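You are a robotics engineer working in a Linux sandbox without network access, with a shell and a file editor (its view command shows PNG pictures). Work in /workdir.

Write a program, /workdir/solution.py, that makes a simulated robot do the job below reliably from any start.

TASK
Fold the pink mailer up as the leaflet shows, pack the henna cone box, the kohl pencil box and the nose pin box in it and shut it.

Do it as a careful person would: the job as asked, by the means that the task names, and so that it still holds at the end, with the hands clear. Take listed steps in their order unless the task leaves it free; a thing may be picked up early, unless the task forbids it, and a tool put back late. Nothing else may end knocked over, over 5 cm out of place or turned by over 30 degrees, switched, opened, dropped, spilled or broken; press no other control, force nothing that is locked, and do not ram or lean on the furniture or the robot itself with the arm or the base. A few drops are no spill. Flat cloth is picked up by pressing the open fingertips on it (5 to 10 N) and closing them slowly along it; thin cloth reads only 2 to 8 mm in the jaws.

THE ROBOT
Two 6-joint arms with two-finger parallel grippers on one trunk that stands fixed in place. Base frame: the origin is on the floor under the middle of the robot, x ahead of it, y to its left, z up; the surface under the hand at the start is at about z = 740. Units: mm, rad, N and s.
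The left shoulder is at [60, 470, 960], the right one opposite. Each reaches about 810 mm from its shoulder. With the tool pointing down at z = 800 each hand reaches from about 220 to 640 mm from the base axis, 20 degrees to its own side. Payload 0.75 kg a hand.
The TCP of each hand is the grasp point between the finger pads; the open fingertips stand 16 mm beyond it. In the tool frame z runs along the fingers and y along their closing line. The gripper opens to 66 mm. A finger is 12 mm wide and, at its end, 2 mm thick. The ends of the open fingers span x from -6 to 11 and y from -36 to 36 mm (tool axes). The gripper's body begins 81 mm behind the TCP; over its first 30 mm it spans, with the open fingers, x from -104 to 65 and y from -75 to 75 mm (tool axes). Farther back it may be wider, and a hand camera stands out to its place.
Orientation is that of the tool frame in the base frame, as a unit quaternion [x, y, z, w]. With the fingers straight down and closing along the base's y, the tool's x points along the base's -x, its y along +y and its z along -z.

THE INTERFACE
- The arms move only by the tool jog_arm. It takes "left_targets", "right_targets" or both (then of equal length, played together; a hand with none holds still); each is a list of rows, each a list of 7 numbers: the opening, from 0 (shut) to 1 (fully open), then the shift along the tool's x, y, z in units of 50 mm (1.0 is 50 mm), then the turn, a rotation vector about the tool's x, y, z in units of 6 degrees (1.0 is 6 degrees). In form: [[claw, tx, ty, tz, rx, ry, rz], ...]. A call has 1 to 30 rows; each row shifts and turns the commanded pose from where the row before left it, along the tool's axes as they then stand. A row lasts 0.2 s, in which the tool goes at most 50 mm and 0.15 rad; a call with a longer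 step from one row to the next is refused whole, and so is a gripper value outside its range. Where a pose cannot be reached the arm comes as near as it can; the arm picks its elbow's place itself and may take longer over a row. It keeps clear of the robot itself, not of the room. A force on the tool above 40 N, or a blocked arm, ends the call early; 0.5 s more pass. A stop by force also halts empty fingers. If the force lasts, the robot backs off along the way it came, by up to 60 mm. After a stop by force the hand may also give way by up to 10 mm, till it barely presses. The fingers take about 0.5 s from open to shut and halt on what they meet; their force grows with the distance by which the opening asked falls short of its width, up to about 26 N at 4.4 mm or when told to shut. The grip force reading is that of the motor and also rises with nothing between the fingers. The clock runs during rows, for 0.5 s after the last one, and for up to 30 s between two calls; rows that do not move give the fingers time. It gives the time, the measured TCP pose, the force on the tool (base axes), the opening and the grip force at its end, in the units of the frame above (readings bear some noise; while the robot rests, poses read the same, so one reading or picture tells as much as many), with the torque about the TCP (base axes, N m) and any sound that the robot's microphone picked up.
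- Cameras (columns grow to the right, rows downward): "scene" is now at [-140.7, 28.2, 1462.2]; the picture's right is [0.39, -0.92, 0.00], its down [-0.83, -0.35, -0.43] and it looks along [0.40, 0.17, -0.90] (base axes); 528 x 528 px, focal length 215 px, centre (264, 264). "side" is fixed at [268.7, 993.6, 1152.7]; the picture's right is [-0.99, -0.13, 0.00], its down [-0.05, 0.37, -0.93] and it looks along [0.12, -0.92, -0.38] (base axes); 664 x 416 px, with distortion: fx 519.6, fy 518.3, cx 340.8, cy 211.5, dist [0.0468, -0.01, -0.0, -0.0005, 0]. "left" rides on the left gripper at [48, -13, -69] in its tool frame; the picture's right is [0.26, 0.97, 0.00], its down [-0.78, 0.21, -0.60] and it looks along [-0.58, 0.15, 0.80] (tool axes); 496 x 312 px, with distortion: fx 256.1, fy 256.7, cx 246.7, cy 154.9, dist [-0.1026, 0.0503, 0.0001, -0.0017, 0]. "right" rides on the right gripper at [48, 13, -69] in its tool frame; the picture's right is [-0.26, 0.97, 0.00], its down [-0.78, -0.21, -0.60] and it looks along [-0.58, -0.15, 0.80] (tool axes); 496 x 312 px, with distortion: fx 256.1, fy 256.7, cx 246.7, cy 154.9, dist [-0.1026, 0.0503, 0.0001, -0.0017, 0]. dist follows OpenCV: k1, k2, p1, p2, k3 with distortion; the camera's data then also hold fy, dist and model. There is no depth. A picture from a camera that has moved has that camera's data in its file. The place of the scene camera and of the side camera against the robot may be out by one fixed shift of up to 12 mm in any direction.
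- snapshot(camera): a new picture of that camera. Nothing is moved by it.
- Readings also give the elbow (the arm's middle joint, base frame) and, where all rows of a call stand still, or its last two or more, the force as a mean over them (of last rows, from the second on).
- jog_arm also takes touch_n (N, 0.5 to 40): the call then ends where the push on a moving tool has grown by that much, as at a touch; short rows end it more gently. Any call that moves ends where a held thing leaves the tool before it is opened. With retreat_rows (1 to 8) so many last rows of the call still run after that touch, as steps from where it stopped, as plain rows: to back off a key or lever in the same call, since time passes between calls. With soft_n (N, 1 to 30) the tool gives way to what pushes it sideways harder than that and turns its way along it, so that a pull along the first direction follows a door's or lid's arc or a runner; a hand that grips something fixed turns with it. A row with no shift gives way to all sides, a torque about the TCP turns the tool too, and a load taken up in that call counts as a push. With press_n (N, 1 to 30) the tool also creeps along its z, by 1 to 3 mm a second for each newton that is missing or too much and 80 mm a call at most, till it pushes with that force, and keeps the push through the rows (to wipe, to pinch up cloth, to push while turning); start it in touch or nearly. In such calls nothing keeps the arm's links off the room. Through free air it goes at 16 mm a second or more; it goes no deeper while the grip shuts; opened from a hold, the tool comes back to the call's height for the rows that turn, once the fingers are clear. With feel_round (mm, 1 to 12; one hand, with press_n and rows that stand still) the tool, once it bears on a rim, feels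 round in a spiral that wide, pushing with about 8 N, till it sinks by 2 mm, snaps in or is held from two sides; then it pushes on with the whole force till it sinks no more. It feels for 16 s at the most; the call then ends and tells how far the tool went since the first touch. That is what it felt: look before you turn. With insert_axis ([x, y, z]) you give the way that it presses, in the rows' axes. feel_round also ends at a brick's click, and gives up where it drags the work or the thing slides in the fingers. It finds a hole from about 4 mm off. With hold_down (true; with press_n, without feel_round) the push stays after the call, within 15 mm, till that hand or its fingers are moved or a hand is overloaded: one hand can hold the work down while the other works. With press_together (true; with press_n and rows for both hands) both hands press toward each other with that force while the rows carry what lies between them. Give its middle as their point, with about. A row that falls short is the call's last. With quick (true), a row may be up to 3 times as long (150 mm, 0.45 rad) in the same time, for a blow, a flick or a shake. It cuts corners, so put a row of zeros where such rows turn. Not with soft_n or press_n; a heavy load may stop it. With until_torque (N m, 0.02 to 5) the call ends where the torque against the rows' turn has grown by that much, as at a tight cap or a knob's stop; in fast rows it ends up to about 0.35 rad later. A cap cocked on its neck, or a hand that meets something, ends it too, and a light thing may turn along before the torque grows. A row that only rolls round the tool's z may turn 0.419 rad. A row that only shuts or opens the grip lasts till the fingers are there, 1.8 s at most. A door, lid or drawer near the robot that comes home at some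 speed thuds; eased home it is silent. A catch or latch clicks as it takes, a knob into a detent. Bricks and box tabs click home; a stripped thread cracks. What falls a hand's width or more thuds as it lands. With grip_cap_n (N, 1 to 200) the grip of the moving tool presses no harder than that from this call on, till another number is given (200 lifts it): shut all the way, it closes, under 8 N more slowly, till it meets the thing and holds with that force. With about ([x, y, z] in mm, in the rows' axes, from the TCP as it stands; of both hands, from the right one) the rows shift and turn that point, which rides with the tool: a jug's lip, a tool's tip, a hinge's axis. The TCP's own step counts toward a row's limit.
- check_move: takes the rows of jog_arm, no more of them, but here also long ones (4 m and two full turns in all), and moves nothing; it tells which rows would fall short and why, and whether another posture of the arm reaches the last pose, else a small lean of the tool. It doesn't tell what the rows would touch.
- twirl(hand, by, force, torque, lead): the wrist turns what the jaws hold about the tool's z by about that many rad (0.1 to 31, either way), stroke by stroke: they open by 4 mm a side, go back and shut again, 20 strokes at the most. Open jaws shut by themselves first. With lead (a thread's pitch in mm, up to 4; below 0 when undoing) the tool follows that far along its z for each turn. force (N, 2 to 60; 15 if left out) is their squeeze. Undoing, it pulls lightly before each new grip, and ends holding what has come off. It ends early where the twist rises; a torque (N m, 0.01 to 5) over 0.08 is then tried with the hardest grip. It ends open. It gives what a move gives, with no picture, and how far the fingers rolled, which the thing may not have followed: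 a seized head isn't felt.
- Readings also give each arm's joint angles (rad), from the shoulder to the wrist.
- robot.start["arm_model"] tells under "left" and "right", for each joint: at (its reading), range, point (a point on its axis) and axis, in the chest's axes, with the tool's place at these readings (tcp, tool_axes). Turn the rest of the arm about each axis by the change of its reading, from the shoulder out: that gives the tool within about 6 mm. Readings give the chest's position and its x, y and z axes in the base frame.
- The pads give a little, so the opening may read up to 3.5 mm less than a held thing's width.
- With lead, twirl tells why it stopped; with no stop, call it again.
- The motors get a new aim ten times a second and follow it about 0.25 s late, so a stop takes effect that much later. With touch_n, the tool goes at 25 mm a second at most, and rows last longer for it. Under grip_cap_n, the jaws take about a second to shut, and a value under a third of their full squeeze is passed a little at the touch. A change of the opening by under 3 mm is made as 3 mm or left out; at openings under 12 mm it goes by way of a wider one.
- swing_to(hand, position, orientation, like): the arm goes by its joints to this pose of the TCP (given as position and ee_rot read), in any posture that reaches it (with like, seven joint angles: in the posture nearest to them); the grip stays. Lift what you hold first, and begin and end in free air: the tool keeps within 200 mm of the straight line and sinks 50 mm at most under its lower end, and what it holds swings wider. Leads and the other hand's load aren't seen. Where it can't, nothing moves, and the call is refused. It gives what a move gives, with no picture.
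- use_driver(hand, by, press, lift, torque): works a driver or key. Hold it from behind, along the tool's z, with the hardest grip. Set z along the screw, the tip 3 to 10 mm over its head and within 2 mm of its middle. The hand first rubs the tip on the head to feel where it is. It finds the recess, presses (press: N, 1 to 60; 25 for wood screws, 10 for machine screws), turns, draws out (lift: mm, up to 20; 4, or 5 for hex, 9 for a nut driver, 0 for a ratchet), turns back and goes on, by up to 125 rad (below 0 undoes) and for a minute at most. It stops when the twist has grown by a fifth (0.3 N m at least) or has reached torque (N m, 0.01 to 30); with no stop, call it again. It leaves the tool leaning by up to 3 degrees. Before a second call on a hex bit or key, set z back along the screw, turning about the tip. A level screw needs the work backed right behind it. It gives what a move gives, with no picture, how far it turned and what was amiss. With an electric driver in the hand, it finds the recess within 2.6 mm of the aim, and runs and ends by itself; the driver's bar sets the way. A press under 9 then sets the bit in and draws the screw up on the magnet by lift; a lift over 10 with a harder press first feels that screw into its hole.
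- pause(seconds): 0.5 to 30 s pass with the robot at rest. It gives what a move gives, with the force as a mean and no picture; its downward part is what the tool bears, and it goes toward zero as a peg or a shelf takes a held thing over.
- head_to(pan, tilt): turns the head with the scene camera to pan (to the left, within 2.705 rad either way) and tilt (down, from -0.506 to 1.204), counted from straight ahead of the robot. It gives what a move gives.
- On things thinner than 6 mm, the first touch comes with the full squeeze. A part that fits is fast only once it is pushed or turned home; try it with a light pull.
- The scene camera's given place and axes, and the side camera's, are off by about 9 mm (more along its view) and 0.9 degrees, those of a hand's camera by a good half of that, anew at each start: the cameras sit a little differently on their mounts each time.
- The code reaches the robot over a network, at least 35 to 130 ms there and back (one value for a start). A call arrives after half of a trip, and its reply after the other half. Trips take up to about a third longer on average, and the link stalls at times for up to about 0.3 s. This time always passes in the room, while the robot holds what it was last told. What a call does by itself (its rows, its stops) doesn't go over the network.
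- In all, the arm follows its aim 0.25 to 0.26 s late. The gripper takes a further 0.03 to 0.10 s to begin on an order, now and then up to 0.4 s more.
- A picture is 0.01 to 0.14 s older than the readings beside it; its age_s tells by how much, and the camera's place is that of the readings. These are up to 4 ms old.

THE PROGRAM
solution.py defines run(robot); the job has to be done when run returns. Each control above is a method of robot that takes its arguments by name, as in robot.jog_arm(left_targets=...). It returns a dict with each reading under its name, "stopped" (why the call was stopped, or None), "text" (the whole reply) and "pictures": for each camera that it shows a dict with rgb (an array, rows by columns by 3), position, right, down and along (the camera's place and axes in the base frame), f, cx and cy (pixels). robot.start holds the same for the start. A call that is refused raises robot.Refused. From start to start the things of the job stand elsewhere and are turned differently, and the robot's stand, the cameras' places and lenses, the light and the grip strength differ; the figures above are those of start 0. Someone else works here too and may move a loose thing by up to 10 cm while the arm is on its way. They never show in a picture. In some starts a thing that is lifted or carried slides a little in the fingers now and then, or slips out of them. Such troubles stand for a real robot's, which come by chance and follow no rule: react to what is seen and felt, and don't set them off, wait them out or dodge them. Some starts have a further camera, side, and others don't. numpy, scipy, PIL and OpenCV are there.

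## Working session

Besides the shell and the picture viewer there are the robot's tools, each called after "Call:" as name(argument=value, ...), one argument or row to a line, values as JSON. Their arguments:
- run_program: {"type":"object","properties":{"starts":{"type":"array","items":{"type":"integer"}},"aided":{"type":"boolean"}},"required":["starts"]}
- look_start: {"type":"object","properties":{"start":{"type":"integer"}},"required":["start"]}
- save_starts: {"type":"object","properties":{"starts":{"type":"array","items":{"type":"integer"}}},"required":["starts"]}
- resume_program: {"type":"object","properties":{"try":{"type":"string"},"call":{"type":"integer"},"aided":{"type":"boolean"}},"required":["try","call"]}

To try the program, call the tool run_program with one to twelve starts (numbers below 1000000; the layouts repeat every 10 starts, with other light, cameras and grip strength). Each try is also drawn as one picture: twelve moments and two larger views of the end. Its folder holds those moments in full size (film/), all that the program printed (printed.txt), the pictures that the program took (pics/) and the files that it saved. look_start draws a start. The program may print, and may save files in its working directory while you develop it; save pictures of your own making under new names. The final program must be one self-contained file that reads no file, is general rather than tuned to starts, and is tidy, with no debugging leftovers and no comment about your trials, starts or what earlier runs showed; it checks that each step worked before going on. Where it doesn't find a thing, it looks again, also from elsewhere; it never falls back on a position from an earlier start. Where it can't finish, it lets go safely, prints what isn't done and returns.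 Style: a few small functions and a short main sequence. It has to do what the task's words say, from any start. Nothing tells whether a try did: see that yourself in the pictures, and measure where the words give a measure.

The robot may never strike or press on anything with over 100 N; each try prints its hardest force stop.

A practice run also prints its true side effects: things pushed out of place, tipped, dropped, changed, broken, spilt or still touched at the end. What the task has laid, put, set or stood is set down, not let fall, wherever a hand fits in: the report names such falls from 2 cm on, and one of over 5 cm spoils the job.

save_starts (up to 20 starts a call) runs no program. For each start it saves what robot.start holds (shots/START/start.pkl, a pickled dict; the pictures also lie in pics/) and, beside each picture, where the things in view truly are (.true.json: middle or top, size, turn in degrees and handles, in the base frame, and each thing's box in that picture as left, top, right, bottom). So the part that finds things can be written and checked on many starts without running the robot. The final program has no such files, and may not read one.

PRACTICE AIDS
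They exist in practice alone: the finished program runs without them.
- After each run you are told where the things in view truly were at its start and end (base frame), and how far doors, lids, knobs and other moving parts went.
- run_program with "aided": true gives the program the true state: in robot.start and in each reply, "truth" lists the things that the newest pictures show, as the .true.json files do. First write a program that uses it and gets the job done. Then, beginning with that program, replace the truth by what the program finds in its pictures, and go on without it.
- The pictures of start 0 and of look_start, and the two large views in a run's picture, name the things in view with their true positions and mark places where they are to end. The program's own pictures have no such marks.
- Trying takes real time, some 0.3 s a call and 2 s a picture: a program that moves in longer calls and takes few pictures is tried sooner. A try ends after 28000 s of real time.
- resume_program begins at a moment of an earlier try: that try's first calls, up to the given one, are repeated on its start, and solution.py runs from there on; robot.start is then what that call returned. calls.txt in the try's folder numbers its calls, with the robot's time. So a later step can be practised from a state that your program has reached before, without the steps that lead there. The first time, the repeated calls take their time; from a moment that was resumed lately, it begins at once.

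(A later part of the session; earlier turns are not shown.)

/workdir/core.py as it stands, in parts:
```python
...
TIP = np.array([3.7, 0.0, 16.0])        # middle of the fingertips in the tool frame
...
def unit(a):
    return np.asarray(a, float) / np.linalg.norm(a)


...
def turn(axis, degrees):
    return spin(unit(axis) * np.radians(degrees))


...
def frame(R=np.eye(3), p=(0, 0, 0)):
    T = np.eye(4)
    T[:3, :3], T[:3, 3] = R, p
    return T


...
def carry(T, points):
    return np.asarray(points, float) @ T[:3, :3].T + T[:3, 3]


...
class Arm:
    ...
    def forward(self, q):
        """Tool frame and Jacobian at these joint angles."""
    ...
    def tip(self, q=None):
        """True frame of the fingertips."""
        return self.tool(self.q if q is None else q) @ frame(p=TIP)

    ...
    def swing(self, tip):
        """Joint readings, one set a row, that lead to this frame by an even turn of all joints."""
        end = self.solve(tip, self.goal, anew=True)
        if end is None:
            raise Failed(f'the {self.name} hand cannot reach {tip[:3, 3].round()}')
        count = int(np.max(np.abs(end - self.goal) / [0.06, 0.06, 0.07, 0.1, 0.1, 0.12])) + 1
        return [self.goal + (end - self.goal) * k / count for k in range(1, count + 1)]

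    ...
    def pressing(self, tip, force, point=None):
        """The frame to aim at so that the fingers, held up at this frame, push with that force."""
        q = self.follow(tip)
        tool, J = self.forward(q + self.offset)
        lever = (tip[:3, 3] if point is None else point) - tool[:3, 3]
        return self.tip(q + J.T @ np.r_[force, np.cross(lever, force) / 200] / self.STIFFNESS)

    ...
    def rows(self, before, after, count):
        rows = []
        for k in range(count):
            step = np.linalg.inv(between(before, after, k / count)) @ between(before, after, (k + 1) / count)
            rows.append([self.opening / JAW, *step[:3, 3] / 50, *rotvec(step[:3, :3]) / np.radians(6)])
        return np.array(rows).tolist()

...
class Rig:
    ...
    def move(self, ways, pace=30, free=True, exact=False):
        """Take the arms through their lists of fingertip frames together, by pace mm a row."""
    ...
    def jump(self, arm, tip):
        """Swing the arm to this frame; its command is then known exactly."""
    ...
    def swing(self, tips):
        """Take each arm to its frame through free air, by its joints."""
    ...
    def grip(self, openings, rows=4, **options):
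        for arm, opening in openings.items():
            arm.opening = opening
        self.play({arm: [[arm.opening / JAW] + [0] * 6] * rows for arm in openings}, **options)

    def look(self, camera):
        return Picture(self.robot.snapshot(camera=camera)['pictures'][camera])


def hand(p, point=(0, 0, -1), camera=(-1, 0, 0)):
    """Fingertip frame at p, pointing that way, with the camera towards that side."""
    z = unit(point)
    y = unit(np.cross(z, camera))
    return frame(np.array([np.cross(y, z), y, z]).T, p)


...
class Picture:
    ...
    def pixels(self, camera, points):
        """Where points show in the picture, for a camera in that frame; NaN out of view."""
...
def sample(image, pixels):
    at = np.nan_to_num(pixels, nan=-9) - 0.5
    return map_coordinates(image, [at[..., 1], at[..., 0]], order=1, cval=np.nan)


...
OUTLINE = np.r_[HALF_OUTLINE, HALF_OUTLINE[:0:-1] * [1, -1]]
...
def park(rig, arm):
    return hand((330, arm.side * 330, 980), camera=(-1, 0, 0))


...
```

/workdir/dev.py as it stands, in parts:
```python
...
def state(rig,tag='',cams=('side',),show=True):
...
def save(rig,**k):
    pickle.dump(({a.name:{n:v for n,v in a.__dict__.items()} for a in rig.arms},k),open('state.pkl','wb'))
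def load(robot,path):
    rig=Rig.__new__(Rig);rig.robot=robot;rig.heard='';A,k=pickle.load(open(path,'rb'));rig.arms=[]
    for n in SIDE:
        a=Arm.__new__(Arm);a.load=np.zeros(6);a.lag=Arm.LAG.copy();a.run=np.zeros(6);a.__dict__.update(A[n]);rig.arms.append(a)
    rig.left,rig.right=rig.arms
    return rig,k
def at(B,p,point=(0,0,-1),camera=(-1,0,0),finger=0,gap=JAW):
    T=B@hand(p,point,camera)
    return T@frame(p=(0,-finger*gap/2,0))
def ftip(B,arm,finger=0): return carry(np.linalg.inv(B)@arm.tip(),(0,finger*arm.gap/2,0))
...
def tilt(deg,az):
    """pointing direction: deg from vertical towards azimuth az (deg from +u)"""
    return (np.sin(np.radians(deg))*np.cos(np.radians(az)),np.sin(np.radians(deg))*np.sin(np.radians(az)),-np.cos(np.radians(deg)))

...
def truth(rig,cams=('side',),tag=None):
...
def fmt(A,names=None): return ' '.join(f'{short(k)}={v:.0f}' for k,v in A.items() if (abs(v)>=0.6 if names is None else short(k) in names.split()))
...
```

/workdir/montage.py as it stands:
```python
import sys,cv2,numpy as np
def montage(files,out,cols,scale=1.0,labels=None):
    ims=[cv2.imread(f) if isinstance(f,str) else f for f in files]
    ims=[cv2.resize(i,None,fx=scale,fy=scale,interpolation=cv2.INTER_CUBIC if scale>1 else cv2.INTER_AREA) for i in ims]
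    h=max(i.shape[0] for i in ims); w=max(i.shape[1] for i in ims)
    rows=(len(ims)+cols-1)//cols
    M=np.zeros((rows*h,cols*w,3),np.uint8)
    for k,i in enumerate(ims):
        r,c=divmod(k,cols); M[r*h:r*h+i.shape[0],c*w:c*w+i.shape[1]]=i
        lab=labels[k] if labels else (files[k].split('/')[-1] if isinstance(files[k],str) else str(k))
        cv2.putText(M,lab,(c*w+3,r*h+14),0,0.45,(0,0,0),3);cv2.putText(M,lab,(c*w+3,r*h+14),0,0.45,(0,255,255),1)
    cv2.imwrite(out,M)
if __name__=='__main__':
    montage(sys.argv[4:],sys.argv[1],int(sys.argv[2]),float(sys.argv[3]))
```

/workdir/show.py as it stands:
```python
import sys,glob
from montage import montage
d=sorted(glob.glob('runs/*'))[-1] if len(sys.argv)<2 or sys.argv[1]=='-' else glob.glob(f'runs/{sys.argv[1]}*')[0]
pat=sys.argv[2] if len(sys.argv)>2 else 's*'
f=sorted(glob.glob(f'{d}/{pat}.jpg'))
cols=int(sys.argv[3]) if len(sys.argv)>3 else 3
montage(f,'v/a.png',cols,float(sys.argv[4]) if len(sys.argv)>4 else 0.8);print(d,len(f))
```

Call:
resume_program(
  try="006_start16",
  call=27,
  aided=true,
)

```text
start 16: the program ran to its end; ended at 202 s after 131 calls; force stops 0; side effects: eid box is still touched; picture: runs/019_start16/film.png
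truly, at the start (base frame, mm): pink mailer middle [330.0, 42.0, 741.0], turned -94.0 degrees; henna cone box middle [614.0, 385.0, 749.0], turned -178.0 degrees; pink mailer inside top [334.0, 42.0, 743.0], turned -94.0 degrees; kohl pencil box middle [559.0, -178.0, 748.0], turned -93.0 degrees; nose pin box middle [668.0, -114.0, 749.0], turned 90.0 degrees; pink mailer left outer wall middle [339.0, 172.0, 741.0], turned to -0.0 degrees (shut 90.0, open 0.0); pink mailer left wall top middle [341.0, 207.0, 741.0], turned to 0.0 degrees (shut 90.0, open 0.0); pink mailer left front ear middle [252.0, 168.0, 741.0], turned to -0.0 degrees (shut 90.0, open 0.0); pink mailer left inner wall middle [343.0, 241.0, 741.0], turned to 0.0 degrees (shut 90.0, open 0.0); pink mailer left back ear middle [424.0, 157.0, 741.0], turned to 0.0 degrees (shut 90.0, open 0.0); pink mailer front wall middle [243.0, 48.0, 741.0], turned to -0.0 degrees (shut 90.0, open 0.0); pink mailer right outer wall middle [322.0, -87.0, 741.0], turned to -0.0 degrees (shut 90.0, open 0.0); pink mailer right front ear middle [236.0, -72.0, 741.0], turned to -0.0 degrees (shut 90.0, open 0.0); pink mailer right wall top middle [320.0, -122.0, 741.0], turned to 0.0 degrees (shut 90.0, open 0.0); pink mailer right inner wall middle [317.0, -156.0, 741.0], turned to 0.0 degrees (shut 90.0, open 0.0); pink mailer back wall middle [418.0, 37.0, 741.0], turned to -0.0 degrees (shut 90.0, open 0.0)
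truly, at the end (base frame, mm): pink mailer middle [331.0, 40.0, 741.0], turned -95.0 degrees; henna cone box middle [614.0, 385.0, 749.0], turned -178.0 degrees; pink mailer inside top [335.0, 40.0, 743.0], turned -95.0 degrees; kohl pencil box middle [559.0, -178.0, 748.0], turned -93.0 degrees; nose pin box middle [668.0, -114.0, 749.0], turned 90.0 degrees; pink mailer left back ear middle [428.0, 153.0, 742.0], turned to 0.5 degrees (shut 90.0, open 0.0); pink mailer right outer wall middle [320.0, -89.0, 742.0], turned to 0.0 degrees (shut 90.0, open 0.0); pink mailer front wall middle [244.0, 48.0, 742.0], turned to 0.0 degrees (shut 90.0, open 0.0); pink mailer back wall middle [419.0, 33.0, 741.0], turned to 0.0 degrees (shut 90.0, open 0.0); pink mailer left wall top middle [345.0, 205.0, 742.0], turned to 1.0 degrees (shut 90.0, open 0.0); pink mailer left outer wall middle [342.0, 170.0, 742.0], turned to 0.1 degrees (shut 90.0, open 0.0); pink mailer right front ear middle [235.0, -72.0, 742.0], turned to 0.0 degrees (shut 90.0, open 0.0); pink mailer right back ear middle [408.0, -86.0, 742.0], turned to 0.0 degrees (shut 90.0, open 0.0); pink mailer left inner wall middle [348.0, 239.0, 743.0], turned to 1.1 degrees (shut 90.0, open 0.0); pink mailer right wall top middle [317.0, -124.0, 742.0], turned to -0.0 degrees (shut 90.0, open 0.0); pink mailer left lid wing middle [515.0, 136.0, 742.0], turned to 0.0 degrees (shut 90.0, open 0.0)
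truly, parts that move: pink mailer left outer wall turns from 90 (shut) to 0 (open) degrees: -0 at the start, -0 to 4.3 on the way, 0.1 at the end; pink mailer left wall top turns from 90 (shut) to 0 (open) degrees: 0 at the start, 0 to 2.5 on the way, 1 at the end; pink mailer left front ear turns from 90 (shut) to 0 (open) degrees: -0 at the start, -0 to -0 on the way, 0 at the end; pink mailer left inner wall turns from 90 (shut) to 0 (open) degrees: 0 at the start, 0 to 2.2 on the way, 1.1 at the end; pink mailer left back ear turns from 90 (shut) to 0 (open) degrees: 0 at the start, 0 to 11.3 on the way, 0.5 at the end; pink mailer front wall turns from 90 (shut) to 0 (open) degrees: -0 at the start, -0 to -0 on the way, 0 at the end; pink mailer right outer wall turns from 90 (shut) to 0 (open) degrees: -0 at the start, -0 to -0 on the way, 0 at the end; pink mailer right front ear turns from 90 (shut) to 0 (open) degrees: -0 at the start, -0 to -0 on the way, 0 at the end
.5
 down -0.2 [-0.4, 2.8, 0.6] [-1.7  2.8 11.2] on [-1.1, 3.0, 0.3] [-1.8  6.9 20.4] 60.2
   [-2.4, -2.1, 1.0] [ 4.4 -2.7] 0.0   [-1.6, -2.4, 2.5] [ 4.1 -4.5] 0.0   [-2.0, -2.6, 9.5] [ 7.1 -2.8] 1.5
('inner', 1) [330.2  42.   -3.9] tilt 6 cap 0 push 7 pace 1.5
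 down 1.0 [0.4, 3.0, 0.4] [0.3 0.3 5.7] on [0.8, -2.3, 1.0] [-3.   7.   0.5] 66.0
   [0.8, -2.3, 1.0] [6.7 1. ] 1.2   [1.0, -2.7, 4.1] [ 4.7 -3.5] 1.2   [0.8, -3.5, 9.8] [ 5.7 -3.6] 2.2
('inner', 1) [330.2  42.   -3.9] tilt 25 cap 0 push 7 pace 1.5
 down 1.0 [2.1, 4.0, 1.4] [-6.8  6.8 11.4] on [3.2, 3.5, 1.5] [-8.  19.8 19.8] 66.0
   [2.5, -3.0, 1.1] [5.4 3.4] 1.1   [3.7, -3.4, 3.4] [ 4.9 -3.7] 1.1   [2.3, -3.4, 8.9] [ 4.1 -2.9] 1.8
('inner', 1) [330.2  42.   -3.9] tilt 45 cap 0 push 7 pace 1.5
 down 1.0 [3.0, 3.3, 2.9] [-7.3  4.2 11.2] on [4.0, -5.9, 3.3] [-1.4  1.6 -1.3] 66.0
   [4.9, -6.5, 3.7] [ 1.7 -1.7] 1.2   [0.6, -6.5, 4.7] [-1.2 -5.1] 1.2   [0.7, -7.2, 10.5] [-1.  -4.4] 1.6
('inner', 1) [330.2  42.   -3.9] tilt 60 cap 0 push 7 pace 1.5
 down 1.0 [2.8, 3.7, 3.0] [-6.   3.7 12.8] on [5.4, -5.8, 3.5] [-0.1  1.6 -1.7] 66.0
   [5.4, -5.8, 3.5] [ 0.9 -2.5] 1.2   [0.7, -6.8, 3.6] [ 0.3 -5.5] 1.2   [0.7, -6.8, 9.5] [-0.5 -4.1] 1.2
('back ear', 1) [330.2  42.   -3.9] tilt 6 cap 5 push 0 pace 1.5
 down 1.0 [-5.4, 4.1, 0.4] [-8.9  7.2 10.4] on [-1.6, -2.6, 0.3] [-4.   7.2  9. ] 46.9
   [-0.7, -3.4, 0.7] [ 4.4 -2.6] 0.4   [-0.2, -4.1, 1.7] [ 3.5 -4. ] 1.0   [-0.7, -4.9, 9.7] [ 3.3 -1.9] 10.0
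('back ear', 1) [330.5  41.   -4.3] tilt 6 cap 0 push 7 pace 1.5
 down -0.2 [-0.3, 3.8, 0.4] [-2.6  2.7  5.9] on [1.7, -2.5, 1.1] [-3.7  7.2  3.1] 66.0
   [1.3, -2.5, 1.1] [ 4.7 -3.5] 1.1   [2.7, -3.4, 2.4] [ 4.  -3.7] 2.5   [2.7, -3.6, 11.0] [ 2.3 -4.5] 11.3
('back ear', 1) [331.   40.8  -4.6] tilt 25 cap 0 push 7 pace 1.5
 down 1.0 [2.2, 3.0, 1.6] [-7.5  5.   4.7] on [0.4, -2.0, 1.2] [-5.1  6.1  3.3] 66.0
   [0.4, -2.0, 1.2] [7.6 3.5] -0.0   [1.0, -3.2, 2.6] [ 5.  -3.1] 0.8   [1.1, -3.2, 8.4] [-0.3 -3.4] 8.1
('back ear', 1) [331.5  40.2  -4.9] tilt 45 cap 0 push 7 pace 1.5
 down 1.0 [3.1, 3.4, 2.8] [-4.   3.5  4.7] on [5.7, -2.3, 1.8] [-3.8  5.9  4.5] 66.0
   [5.7, -2.3, 1.8] [6.2 4.4] -0.0   [1.1, -2.5, 3.1] [ 1.8 -3.2] 0.0   [-1.5, -7.1, 10.5] [-1.3 -3.9] -0.0
('back ear', 1) [331.5  40.2  -4.9] tilt 60 cap 0 push 7 pace 1.5
 down 1.0 [4.7, 5.8, 3.3] [-6.6  4.1  7.5] on [7.1, -1.0, 3.0] [-3.3  7.7  7.5] 65.3
   [7.4, -0.8, 2.7] [6.7 7.7] -0.0   [0.8, -2.8, 2.9] [ 2.8 -3.3] 0.0   [1.2, -3.2, 9.7] [ 1.1 -3.5] 5.7
```

```bash
cd /workdir && cat $(ls -d runs/* | tail -1)/printed.txt | head -n 22
```

```text
pin [ 33.9 -39.7   6.8] [-32.1 -39.1   6.6] [ 2.3  3.6 22.8]
('inner', 1) [330.2  42.   -3.9] tilt 6 cap 5 push 0 pace 1.5
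 down -0.2 [-0.4, 2.8, 0.6] [-1.7  2.8 11.2] on [-1.1, 3.0, 0.3] [-1.8  6.9 20.4] 60.2
   [-2.4, -2.1, 1.0] [ 4.4 -2.7] 0.0   [-1.6, -2.4, 2.5] [ 4.1 -4.5] 0.0   [-2.0, -2.6, 9.5] [ 7.1 -2.8] 1.5
('inner', 1) [330.2  42.   -3.9] tilt 6 cap 0 push 7 pace 1.5
 down 1.0 [0.4, 3.0, 0.4] [0.3 0.3 5.7] on [0.8, -2.3, 1.0] [-3.   7.   0.5] 66.0
   [0.8, -2.3, 1.0] [6.7 1. ] 1.2   [1.0, -2.7, 4.1] [ 4.7 -3.5] 1.2   [0.8, -3.5, 9.8] [ 5.7 -3.6] 2.2
('inner', 1) [330.2  42.   -3.9] tilt 25 cap 0 push 7 pace 1.5
 down 1.0 [2.1, 4.0, 1.4] [-6.8  6.8 11.4] on [3.2, 3.5, 1.5] [-8.  19.8 19.8] 66.0
   [2.5, -3.0, 1.1] [5.4 3.4] 1.1   [3.7, -3.4, 3.4] [ 4.9 -3.7] 1.1   [2.3, -3.4, 8.9] [ 4.1 -2.9] 1.8
('inner', 1) [330.2  42.   -3.9] tilt 45 cap 0 push 7 pace 1.5
 down 1.0 [3.0, 3.3, 2.9] [-7.3  4.2 11.2] on [4.0, -5.9, 3.3] [-1.4  1.6 -1.3] 66.0
   [4.9, -6.5, 3.7] [ 1.7 -1.7] 1.2   [0.6, -6.5, 4.7] [-1.2 -5.1] 1.2   [0.7, -7.2, 10.5] [-1.  -4.4] 1.6
('inner', 1) [330.2  42.   -3.9] tilt 60 cap 0 push 7 pace 1.5
 down 1.0 [2.8, 3.7, 3.0] [-6.   3.7 12.8] on [5.4, -5.8, 3.5] [-0.1  1.6 -1.7] 66.0
   [5.4, -5.8, 3.5] [ 0.9 -2.5] 1.2   [0.7, -6.8, 3.6] [ 0.3 -5.5] 1.2   [0.7, -6.8, 9.5] [-0.5 -4.1] 1.2
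('back ear', 1) [330.2  42.   -3.9] tilt 6 cap 5 push 0 pace 1.5
 down 1.0 [-5.4, 4.1, 0.4] [-8.9  7.2 10.4] on [-1.6, -2.6, 0.3] [-4.   7.2  9. ] 46.9
   [-0.7, -3.4, 0.7] [ 4.4 -2.6] 0.4   [-0.2, -4.1, 1.7] [ 3.5 -4. ] 1.0   [-0.7, -4.9, 9.7] [ 3.3 -1.9] 10.0
('back ear', 1) [330.5  41.   -4.3] tilt 6 cap 0 push 7 pace 1.5
 down -0.2 [-0.3, 3.8, 0.4] [-2.6  2.7  5.9] on [1.7, -2.5, 1.1] [-3.7  7.2  3.1] 66.0
   [1.3, -2.5, 1.1] [ 4.7 -3.5] 1.1   [2.7, -3.4, 2.4] [ 4.  -3.7] 2.5   [2.7, -3.6, 11.0] [ 2.3 -4.5] 11.3
```

```bash
cd /workdir
cat > solution.py <<'E'
import sys; sys.path.insert(0,'/workdir')
from dev import *
def run(robot):
    rig,k=load(robot,'/workdir/runs/006_start16/state.pkl');L,R=rig.arms;B=k['B']
    for a in rig.arms: rig.jump(a,park(rig,a))
    cs=lambda a:(np.cos(np.radians(a)),np.sin(np.radians(a)))
    def lift(H,M,r,names,cap=5,pace=3,top=54):
        # M: frame on the hinge, y outwards
        s=H.side
        sc=lambda v,w:at(M,(0,v,w),tilt(6,-90),(-s,0,0),finger=s)
        now=lambda:ftip(M,H,s).round(1).tolist()
        rig.grip({H:66},grip_cap_n=200)
        rig.swing({H:sc(r+3,70)});rig.move({H:[sc(r+3,7)]})
        for w in (1,0,-1,-2):
            rig.move({H:[sc(r+3,w)]},pace=2,free=False)
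            if H.force[2]>4.5:break
        rig.grip({H:0},rows=3,grip_cap_n=cap);rig.move({H:[sc(r+3,2)]},pace=1.5,free=False);print(' on',now(),H.force,H.gap)
        arc=lambda a:sc(r*cs(a)[0]+6,2+r*cs(a)[1])
        for a0,a1 in ((0,9),(9,36),(36,top)):
            rig.move({H:[arc(a) for a in range(a0+3,a1+1,3)]},pace=pace if a0 else 1.5,free=False)
            print('  ',now(),H.force,H.gap,fmt(truth(rig,('side','scene'))[1],names))
        rig.grip({H:66},grip_cap_n=200);rig.move({H:[sc(r+10,r+15)]});print('rel',fmt(truth(rig,('side','scene'))[1],names))
    def pin(H):
        s=H.side
        pin=lambda w:at(B,(0,40*s,w),(0,-0.7*s,-1),(0,-s,0))
        rig.swing({H:pin(60)})
        rig.move({H:[pin(12)]},exact=True);rig.move({H:[pin(6),H.pressing(pin(6),(0,0,-20))]},pace=3,free=False);print('pin',ftip(B,H,1),ftip(B,H,-1),H.force)
    pin(R)
    def fold(H,M,r,names,tops,t=50):
        sc=lambda v,w:at(M,(0,v,w),tilt(t,-90),(-H.side,0,0))
        arc=lambda a:sc(r*cs(a)[0]+4*cs(a)[1],2+r*cs(a)[1]-4*cs(a)[0]) if a>15 else sc(r,6)
        rig.grip({H:0});rig.move({H:[sc(r+35,60),sc(r+35,6),sc(r,6)]},pace=10,free=False);last=20
        for top in tops:
            rig.move({H:[arc(a) for a in [*range(last,top,10),top]]},pace=8,free=False)
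            print(top,H.force,fmt(truth(rig,('side','scene'),tag='top')[1],names),end=' -> ')
            last=int(top*0.3)
            rig.move({H:[arc(a) for a in [*range(top,last,-10),last]]},pace=10,free=False);print(fmt(truth(rig,('side','scene'))[1],names))
        rig.move({H:[sc(r+35,30),sc(r+35,80)]})
    M=B@frame(p=(82,94.9,0))
    lift(L,M,52.8,'back Lbe');fold(L,M,36,'back Lbe',(75,90,110,130,150,170))
    M=B@frame(p=(0,168,0))
    lift(L,M,62.2,'Lo Lt Li')
    M=B@frame(turn((0,0,1),90),(-56.5,45,0))
    lift(L,M,63.1,'front')
    save(rig,B=B)
E
```

```text
(no output)
```

Call:
resume_program(
  try="006_start16",
  call=27,
  aided=true,
)

```text
start 16: the program crashed; ended at 182 s after 88 calls; force stops 0; side effects: eid box is still touched; picture: runs/020_start16/film.png
truly, at the start (base frame, mm): pink mailer middle [330.0, 42.0, 741.0], turned -94.0 degrees; henna cone box middle [614.0, 385.0, 749.0], turned -178.0 degrees; pink mailer inside top [334.0, 42.0, 743.0], turned -94.0 degrees; kohl pencil box middle [559.0, -178.0, 748.0], turned -93.0 degrees; nose pin box middle [668.0, -114.0, 749.0], turned 90.0 degrees; pink mailer left outer wall middle [339.0, 172.0, 741.0], turned to -0.0 degrees (shut 90.0, open 0.0); pink mailer left wall top middle [341.0, 207.0, 741.0], turned to 0.0 degrees (shut 90.0, open 0.0); pink mailer left front ear middle [252.0, 168.0, 741.0], turned to -0.0 degrees (shut 90.0, open 0.0); pink mailer left inner wall middle [343.0, 241.0, 741.0], turned to 0.0 degrees (shut 90.0, open 0.0); pink mailer left back ear middle [424.0, 157.0, 741.0], turned to 0.0 degrees (shut 90.0, open 0.0); pink mailer front wall middle [243.0, 48.0, 741.0], turned to -0.0 degrees (shut 90.0, open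 0.0); pink mailer right outer wall middle [322.0, -87.0, 741.0], turned to -0.0 degrees (shut 90.0, open 0.0); pink mailer right front ear middle [236.0, -72.0, 741.0], turned to -0.0 degrees (shut 90.0, open 0.0); pink mailer right wall top middle [320.0, -122.0, 741.0], turned to 0.0 degrees (shut 90.0, open 0.0); pink mailer right inner wall middle [317.0, -156.0, 741.0], turned to 0.0 degrees (shut 90.0, open 0.0); pink mailer back wall middle [418.0, 37.0, 741.0], turned to -0.0 degrees (shut 90.0, open 0.0)
truly, at the end (base frame, mm): pink mailer middle [331.0, 40.0, 741.0], turned -95.0 degrees; henna cone box middle [614.0, 385.0, 749.0], turned -178.0 degrees; pink mailer inside top [335.0, 40.0, 743.0], turned -95.0 degrees; kohl pencil box middle [559.0, -178.0, 748.0], turned -93.0 degrees; nose pin box middle [668.0, -114.0, 749.0], turned 90.0 degrees; pink mailer right outer wall middle [321.0, -89.0, 742.0], turned to 0.0 degrees (shut 90.0, open 0.0); pink mailer front wall middle [244.0, 48.0, 742.0], turned to 0.0 degrees (shut 90.0, open 0.0); pink mailer left front ear middle [255.0, 167.0, 742.0], turned to 0.0 degrees (shut 90.0, open 0.0); pink mailer back wall middle [419.0, 33.0, 741.0], turned to -0.0 degrees (shut 90.0, open 0.0); pink mailer right front ear middle [235.0, -72.0, 742.0], turned to 0.0 degrees (shut 90.0, open 0.0); pink mailer right back ear middle [408.0, -86.0, 742.0], turned to 0.0 degrees (shut 90.0, open 0.0); pink mailer right wall top middle [318.0, -124.0, 742.0], turned to -0.0 degrees (shut 90.0, open 0.0); pink mailer left outer wall middle [342.0, 170.0, 742.0], turned to 0.5 degrees (shut 90.0, open 0.0); pink mailer right inner wall middle [315.0, -158.0, 742.0], turned to -0.0 degrees (shut 90.0, open 0.0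); pink mailer left wall top middle [345.0, 205.0, 742.0], turned to -0.0 degrees (shut 90.0, open 0.0); pink mailer left back ear middle [426.0, 129.0, 767.0], turned to 88.1 degrees (shut 90.0, open 0.0)
truly, parts that move: pink mailer left outer wall turns from 90 (shut) to 0 (open) degrees: -0 at the start, -0 to 2.7 on the way, 0.5 at the end; pink mailer left wall top turns from 90 (shut) to 0 (open) degrees: 0 at the start, 0 to 14.9 on the way, -0 at the end; pink mailer left front ear turns from 90 (shut) to 0 (open) degrees: -0 at the start, -0 to -0 on the way, 0 at the end; pink mailer left inner wall turns from 90 (shut) to 0 (open) degrees: 0 at the start, 0 to 59.2 on the way, 26.1 at the end; pink mailer left back ear turns from 90 (shut) to 0 (open) degrees: 0 at the start, 0 to 167.8 on the way, 88.1 at the end; pink mailer front wall turns from 90 (shut) to 0 (open) degrees: -0 at the start, -0 to -0 on the way, 0 at the end; pink mailer right outer wall turns from 90 (shut) to 0 (open) degrees: -0 at the start, -0 to -0 on the way, 0 at the end; pink mailer right front ear turns from 90 (shut) to 0 (open) degrees: -0 at the start, -0 to -0 on the way, 0 at the end
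pin [ 33.  -40.4   6.8] [-33.  -39.9   6.6] [ 4.   5.4 22.5]
 on [-1.4, 50.7, -0.2] [ 4.6  3.3 -3.4] 38.8
   [0.7, 48.7, 9.2] [-1.1  6.6 -2.5] 29.9 Lbe=9 back=0
   [1.6, 29.8, 41.3] [-3.8  6.5  4.2] 18.0 Lbe=51 back=-0
   [-0.9, 6.1, 47.2] [-3.9  3.6  0.7] 0.0 Lbe=32 back=-0
rel Lbe=32 back=-0
75 [-0.8  2.2 -3. ] Lbe=64 back=-0 -> Lbe=32 back=-0
90 [-3.7  2.8  1.9] Lbe=78 back=-0 -> Lbe=38 back=-0
110 [-3.1  3.3  2.5] Lbe=99 back=-0 -> Lbe=49 back=-0
130 [-3.9  3.   2.5] Lbe=120 back=-0 -> Lbe=61 back=-0
150 [-3.8  2.   3.3] Lbe=143 back=-0 -> Lbe=74 back=-0
170 [-2.1  3.2  3.5] Lbe=168 back=-0 -> Lbe=88 back=-0
 on [-2.6, 59.1, 1.1] [ 2.5  4.8 -3.7] 41.5
   [-1.8, 58.6, 9.8] [ 0.1  9.2 -3.8] 35.4 Li=1 Lt=1 Lo=3
   [-2.1, 47.2, 38.7] [-2.7  8.5 -0.8] 34.7 Li=22 Lt=15 Lo=-0
   [-1.6, 23.2, 57.9] [-4.7  5.7  2.6] 23.1 Li=59 Lt=8 Lo=-0
rel Li=26 Lt=-0 Lo=0
Traceback (most recent call last):
  File "solution.py", line 44, in run
    lift(L,M,63.1,'front')
    ~~~~^^^^^^^^^^^^^^^^^^
  File "solution.py", line 13, in lift
    rig.swing({H:sc(r+3,70)});rig.move({H:[sc(r+3,7)]})
                              ~~~~~~~~^^^^^^^^^^^^^^^^^
  File "/workdir/core.py", line 257, in move
    self.play(rows)
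    ~~~~~~~~~^^^^^^
  File "/workdir/dev.py", line 65, in _logged
    _play(self,rows,**o)
    ~~~~~^^^^^^^^^^^^^^^
  File "/workdir/core.py", line 236, in play
    raise Failed(f"a move was cut short: {reply['stopped'] or [l for l in reply['text'].splitlines() if 'reach' in l]}")
core.Failed: a move was cut short: ["left hand out of reach, approached as far as the arm can: row 2 (row 2: the arm would meet the robot's body; short by 22.0 mm and 0.0 rad)"]
```

```bash
cd /workdir
cat > t6.py <<'E'
from dev import *
from montage import montage
import json
ims=[]
for n in range(10):
    st=pickle.load(open(f'shots/{n}/start.pkl','rb'));p=Picture(st['pictures']['scene'])
    x,y=np.meshgrid(np.arange(800,120,-2.4),np.arange(600,-560,-2.4),indexing='ij');pl=np.stack([x,y,np.full(x.shape,742.)],-1)
    px=p.pixels(p.place,pl);im=np.nan_to_num(np.stack([sample(p.rgb[...,c],px) for c in (2,1,0)],-1)).astype(np.uint8).copy()
    P=lambda x,y:(int((600-y)/2.4),int((800-x)/2.4))
    cv2.polylines(im,[np.array([P(u+345,v) for u,v in OUTLINE])],True,(255,0,0),1)
    ims.append(im)
    T={}
    for c in ('scene','side','left','right'):
        try: T.update({t['name']:t for t in json.load(open(f'shots/{n}/pics/000_{c}.true.json'))['things']})
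        except FileNotFoundError: pass
    print(n,[(k.split()[0],int(t['centre'][0]),int(t['centre'][1]),int(t['yaw'])) for k,t in T.items() if 'centre' in t and 'yaw' in t])
montage(ims,'v/a.png',3,1.0)
E
python3 t6.py
```

```text
0 [('pink', 354, 168, -71), ('henna', 318, 473, 151), ('kohl', 429, -138, -61), ('nose', 543, -104, -55)]
1 [('pink', 310, 72, -54), ('henna', 597, 389, 56), ('kohl', 447, -253, 32), ('nose', 592, -83, -147)]
2 [('pink', 353, 43, -121), ('henna', 608, 468, -180), ('kohl', 442, -181, 23), ('nose', 610, -107, -59)]
3 [('pink', 340, -124, -73), ('henna', 592, 347, 103), ('kohl', 602, -350, -88), ('nose', 503, -296, 0)]
4 [('pink', 342, 54, -75), ('henna', 564, 334, -67), ('kohl', 605, -302, -153), ('nose', 474, -277, -56)]
5 [('pink', 317, 130, -60), ('henna', 349, 485, 52), ('kohl', 323, -151, 146), ('nose', 515, -154, -10)]
6 [('pink', 330, 42, -94), ('henna', 614, 385, -178), ('kohl', 559, -178, -93), ('nose', 668, -114, 90), ('spares', 423, -765, -90), ('incense', 423, -550, -90), ('steel', 543, -650, 90)]
7 [('pink', 291, 118, -97), ('henna', 363, 471, -127), ('kohl', 346, -159, -115), ('nose', 580, -183, -66)]
8 [('pink', 354, 17, -116), ('henna', 606, 277, -106), ('kohl', 584, -280, -86), ('nose', 356, -233, -170)]
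9 [('pink', 297, 85, -77), ('henna', 440, 471, -11), ('kohl', 581, -70, 104), ('nose', 451, -140, -161)]
```

View /workdir/v/a.png

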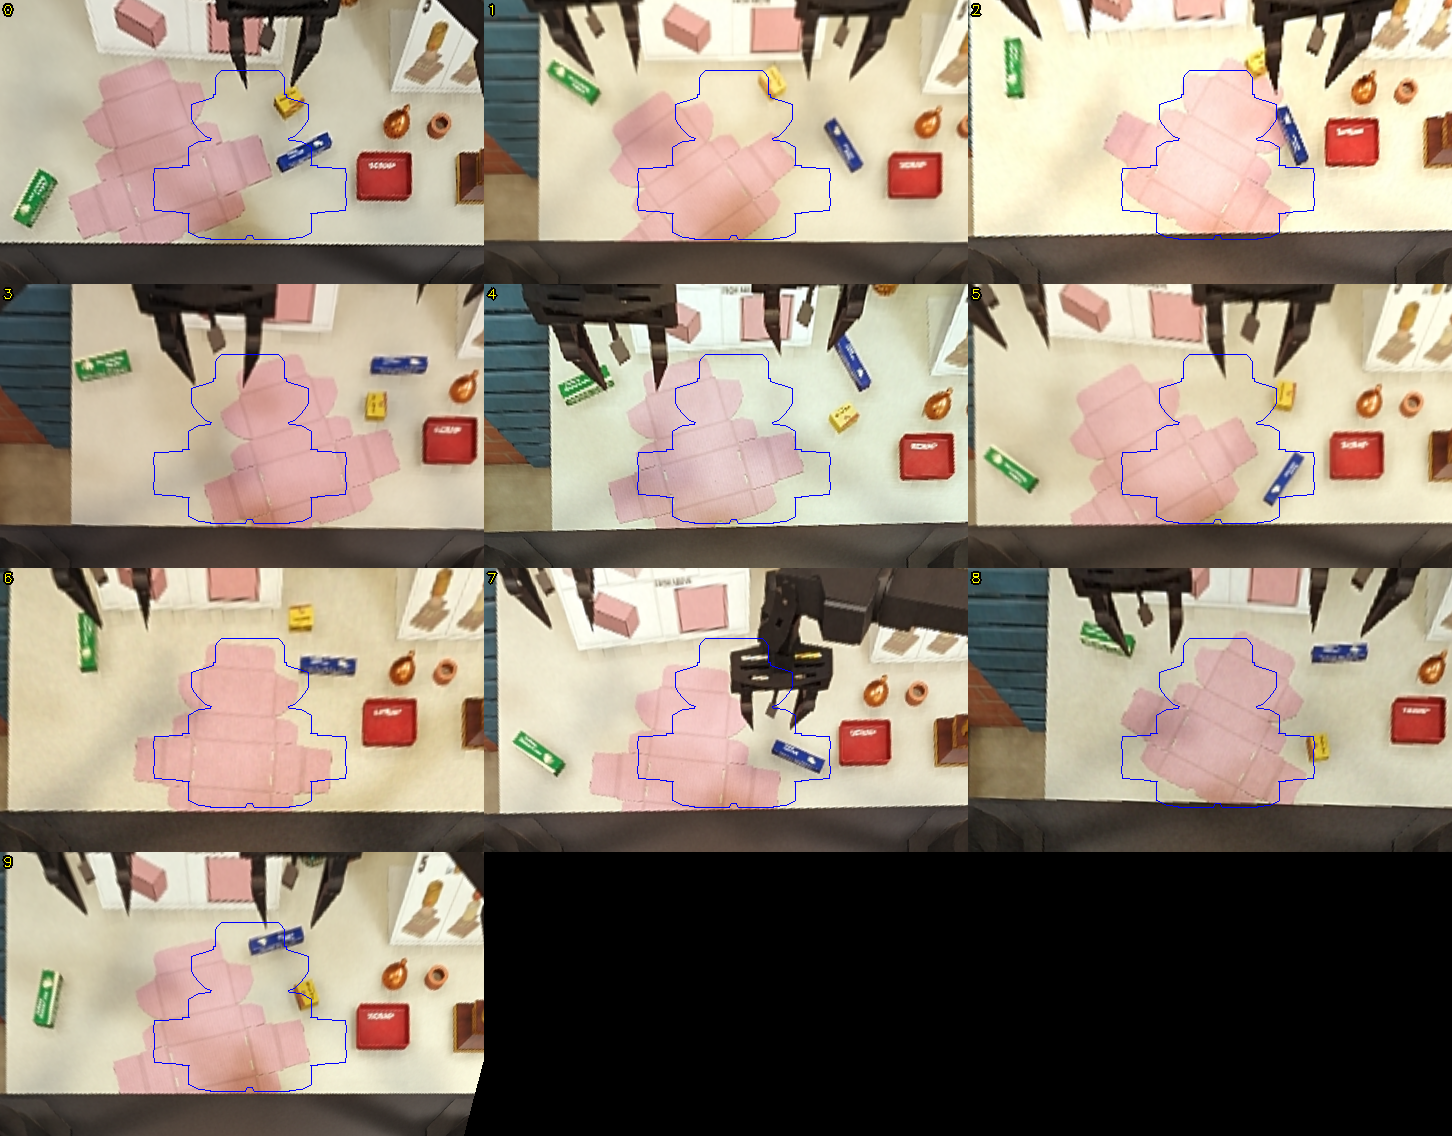

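```bash
cd /workdir
cat > solution.py <<'E'
import sys; sys.path.insert(0,'/workdir')
from dev import *
def run(robot):
    rig,k=load(robot,'/workdir/runs/006_start16/state.pkl');L,R=rig.arms;B=k['B']
    for a in rig.arms: rig.jump(a,park(rig,a))
    pic=rig.look('side');C=pic.place;print(C)
    p=C[:3,3]+C[:3,2]*620+C[:3,0]*-120+C[:3,1]*90;print(p)
    for n,(cam,gap) in enumerate(((-C[:3,0],66),(-C[:3,2],66))):
        T=hand(p,C[:3,1],cam)
        v=unit(p-C[:3,3]-100*C[:3,1]);z=unit(np.cross(v,np.cross(C[:3,1],v)));T=hand(p,z,np.cross(v,z) if n==0 else -v)
        rig.jump(L,T);pic=rig.look('side');T=L.tip()
        im=cv2.resize(np.clip(255*(pic.rgb[:,:,::-1]/255)**0.55,0,255).astype(np.uint8),None,fx=2,fy=2,interpolation=cv2.INTER_CUBIC)
        for a in range(-100,101,25):
            for z in range(0,-226,-25):
                q=pic.pixels(pic.place,carry(T,[(a-3.7,0,z) if n==0 else (0,a,z)]))[0]*2
                cv2.circle(im,(int(q[0]),int(q[1])),2,(0,0,255) if a==0 or z%100==0 else (0,255,0),-1)
        c=(pic.pixels(pic.place,carry(T,[(0,0,-100)]))[0]*2).astype(int)
        cv2.imwrite(f's{n}.jpg',im[max(0,c[1]-250):c[1]+220,max(0,c[0]-230):c[0]+230])
    rig.jump(L,hand((400,200,900)))
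    for z in (745,775,800,830,860):
        out=[]
        for cam in ((0,1,0),):
            T0=L.forward(L.command)[0];T=hand((400,100,z),(0,0,-1),cam)@frame(p=-TIP);rows=L.rows(T0,T,3)
            rows+=L.rows(T,frame(T[:3,:3],T[:3,3]-(250,0,0)),25)
            t=robot.check_move(left_targets=rows)['text'];print(z,[l for l in t.splitlines()][0][:230])
E
```

```text
(no output)
```

Call:
resume_program(
  try="006_start16",
  call=27,
)

```text
start 16: the program ran to its end; ended at 66 s after 13 calls; force stops 0; side effects: none; picture: runs/021_start16/film.png
truly, at the start (base frame, mm): pink mailer middle [330.0, 42.0, 741.0], turned -94.0 degrees; henna cone box middle [614.0, 385.0, 749.0], turned -178.0 degrees; pink mailer inside top [334.0, 42.0, 743.0], turned -94.0 degrees; kohl pencil box middle [559.0, -178.0, 748.0], turned -93.0 degrees; nose pin box middle [668.0, -114.0, 749.0], turned 90.0 degrees; pink mailer left outer wall middle [339.0, 172.0, 741.0], turned to -0.0 degrees (shut 90.0, open 0.0); pink mailer left wall top middle [341.0, 207.0, 741.0], turned to 0.0 degrees (shut 90.0, open 0.0); pink mailer left front ear middle [252.0, 168.0, 741.0], turned to -0.0 degrees (shut 90.0, open 0.0); pink mailer left inner wall middle [343.0, 241.0, 741.0], turned to 0.0 degrees (shut 90.0, open 0.0); pink mailer left back ear middle [424.0, 157.0, 741.0], turned to 0.0 degrees (shut 90.0, open 0.0); pink mailer front wall middle [243.0, 48.0, 741.0], turned to -0.0 degrees (shut 90.0, open 0.0); pink mailer right outer wall middle [322.0, -87.0, 741.0], turned to -0.0 degrees (shut 90.0, open 0.0); pink mailer right front ear middle [236.0, -72.0, 741.0], turned to -0.0 degrees (shut 90.0, open 0.0); pink mailer right wall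 top middle [320.0, -122.0, 741.0], turned to 0.0 degrees (shut 90.0, open 0.0); pink mailer right inner wall middle [317.0, -156.0, 741.0], turned to 0.0 degrees (shut 90.0, open 0.0); pink mailer back wall middle [418.0, 37.0, 741.0], turned to -0.0 degrees (shut 90.0, open 0.0)
truly, at the end (base frame, mm): pink mailer middle [330.0, 42.0, 741.0], turned -94.0 degrees; henna cone box middle [614.0, 385.0, 749.0], turned -178.0 degrees; pink mailer inside top [334.0, 42.0, 743.0], turned -94.0 degrees; kohl pencil box middle [559.0, -178.0, 748.0], turned -93.0 degrees; nose pin box middle [668.0, -114.0, 749.0], turned 90.0 degrees; pink mailer left back ear middle [424.0, 157.0, 741.0], turned to 0.0 degrees (shut 90.0, open 0.0); pink mailer left wall top middle [341.0, 207.0, 741.0], turned to 0.0 degrees (shut 90.0, open 0.0); pink mailer left inner wall middle [343.0, 241.0, 741.0], turned to 0.0 degrees (shut 90.0, open 0.0); pink mailer left outer wall middle [339.0, 172.0, 741.0], turned to -0.0 degrees (shut 90.0, open 0.0); pink mailer left lid wing middle [512.0, 141.0, 741.0], turned to 0.0 degrees (shut 90.0, open 0.0); pink mailer left front ear middle [252.0, 168.0, 741.0], turned to -0.0 degrees (shut 90.0, open 0.0); pink mailer back wall middle [418.0, 37.0, 741.0], turned to -0.0 degrees (shut 90.0, open 0.0); pink mailer lid middle [504.0, 31.0, 741.0], turned to -0.0 degrees (shut 90.0, open 0.0); scrap tray middle [423.0, -320.0, 751.0], turned -90.0 degrees; pink mailer front wall middle [243.0, 48.0, 741.0], turned to -0.0 degrees (shut 90.0, open 0.0); pink mailer tuck flap middle [587.0, 26.0, 741.0], turned to -0.0 degrees (shut 90.0, open 0.0)
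truly, parts that move: pink mailer left outer wall turns from 90 (shut) to 0 (open) degrees: -0 at the start, -0 to -0 on the way, -0 at the end; pink mailer left wall top turns from 90 (shut) to 0 (open) degrees: 0 at the start, 0 to 0 on the way, 0 at the end; pink mailer left front ear turns from 90 (shut) to 0 (open) degrees: -0 at the start, -0 to -0 on the way, -0 at the end; pink mailer left inner wall turns from 90 (shut) to 0 (open) degrees: 0 at the start, 0 to 0 on the way, 0 at the end; pink mailer left back ear turns from 90 (shut) to 0 (open) degrees: 0 at the start, 0 to 0 on the way, 0 at the end; pink mailer front wall turns from 90 (shut) to 0 (open) degrees: -0 at the start, -0 to -0 on the way, -0 at the end; pink mailer right outer wall turns from 90 (shut) to 0 (open) degrees: -0 at the start, -0 to -0 on the way, -0 at the end; pink mailer right front ear turns from 90 (shut) to 0 (open) degrees: -0 at the start, -0 to -0 on the way, -0 at the end
[[  -0.9   -0.1    0.3  129. ]
 [  -0.4    0.4   -0.9  844.1]
 [   0.    -0.9   -0.4 1212.8]
 [   0.     0.     0.     1. ]]
[435.2 392.  883. ]
745 left hand would fall short: row 19, 20, 21, 22, 23, 24, 25, 26, 27, 28 (row 19: the arm would meet the robot's body; short by 12.0 mm and 0.0 rad; no clear posture reaches the last pose from here)
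775 left hand would fall short: row 20, 21, 22, 23, 24, 25, 26, 27, 28 (row 20: the arm would meet the robot's body; short by 8.0 mm and 0.0 rad; no clear posture reaches the last pose from here)
800 left hand would fall short: row 21, 22, 23, 24, 25, 26, 27, 28 (row 21: the arm would meet the robot's body; short by 8.0 mm and 0.0 rad; no clear posture reaches the last pose from here)
830 left hand would fall short: row 22, 23, 24, 25, 26, 27, 28 (row 22: the arm would meet the robot's body; short by 5.0 mm and 0.0 rad; no clear posture reaches the last pose from here)
860 every row is in reach
```

```bash
cd /workdir && python3 show.py - 's?' 2 1
```

```text
runs/021_start16 2
```

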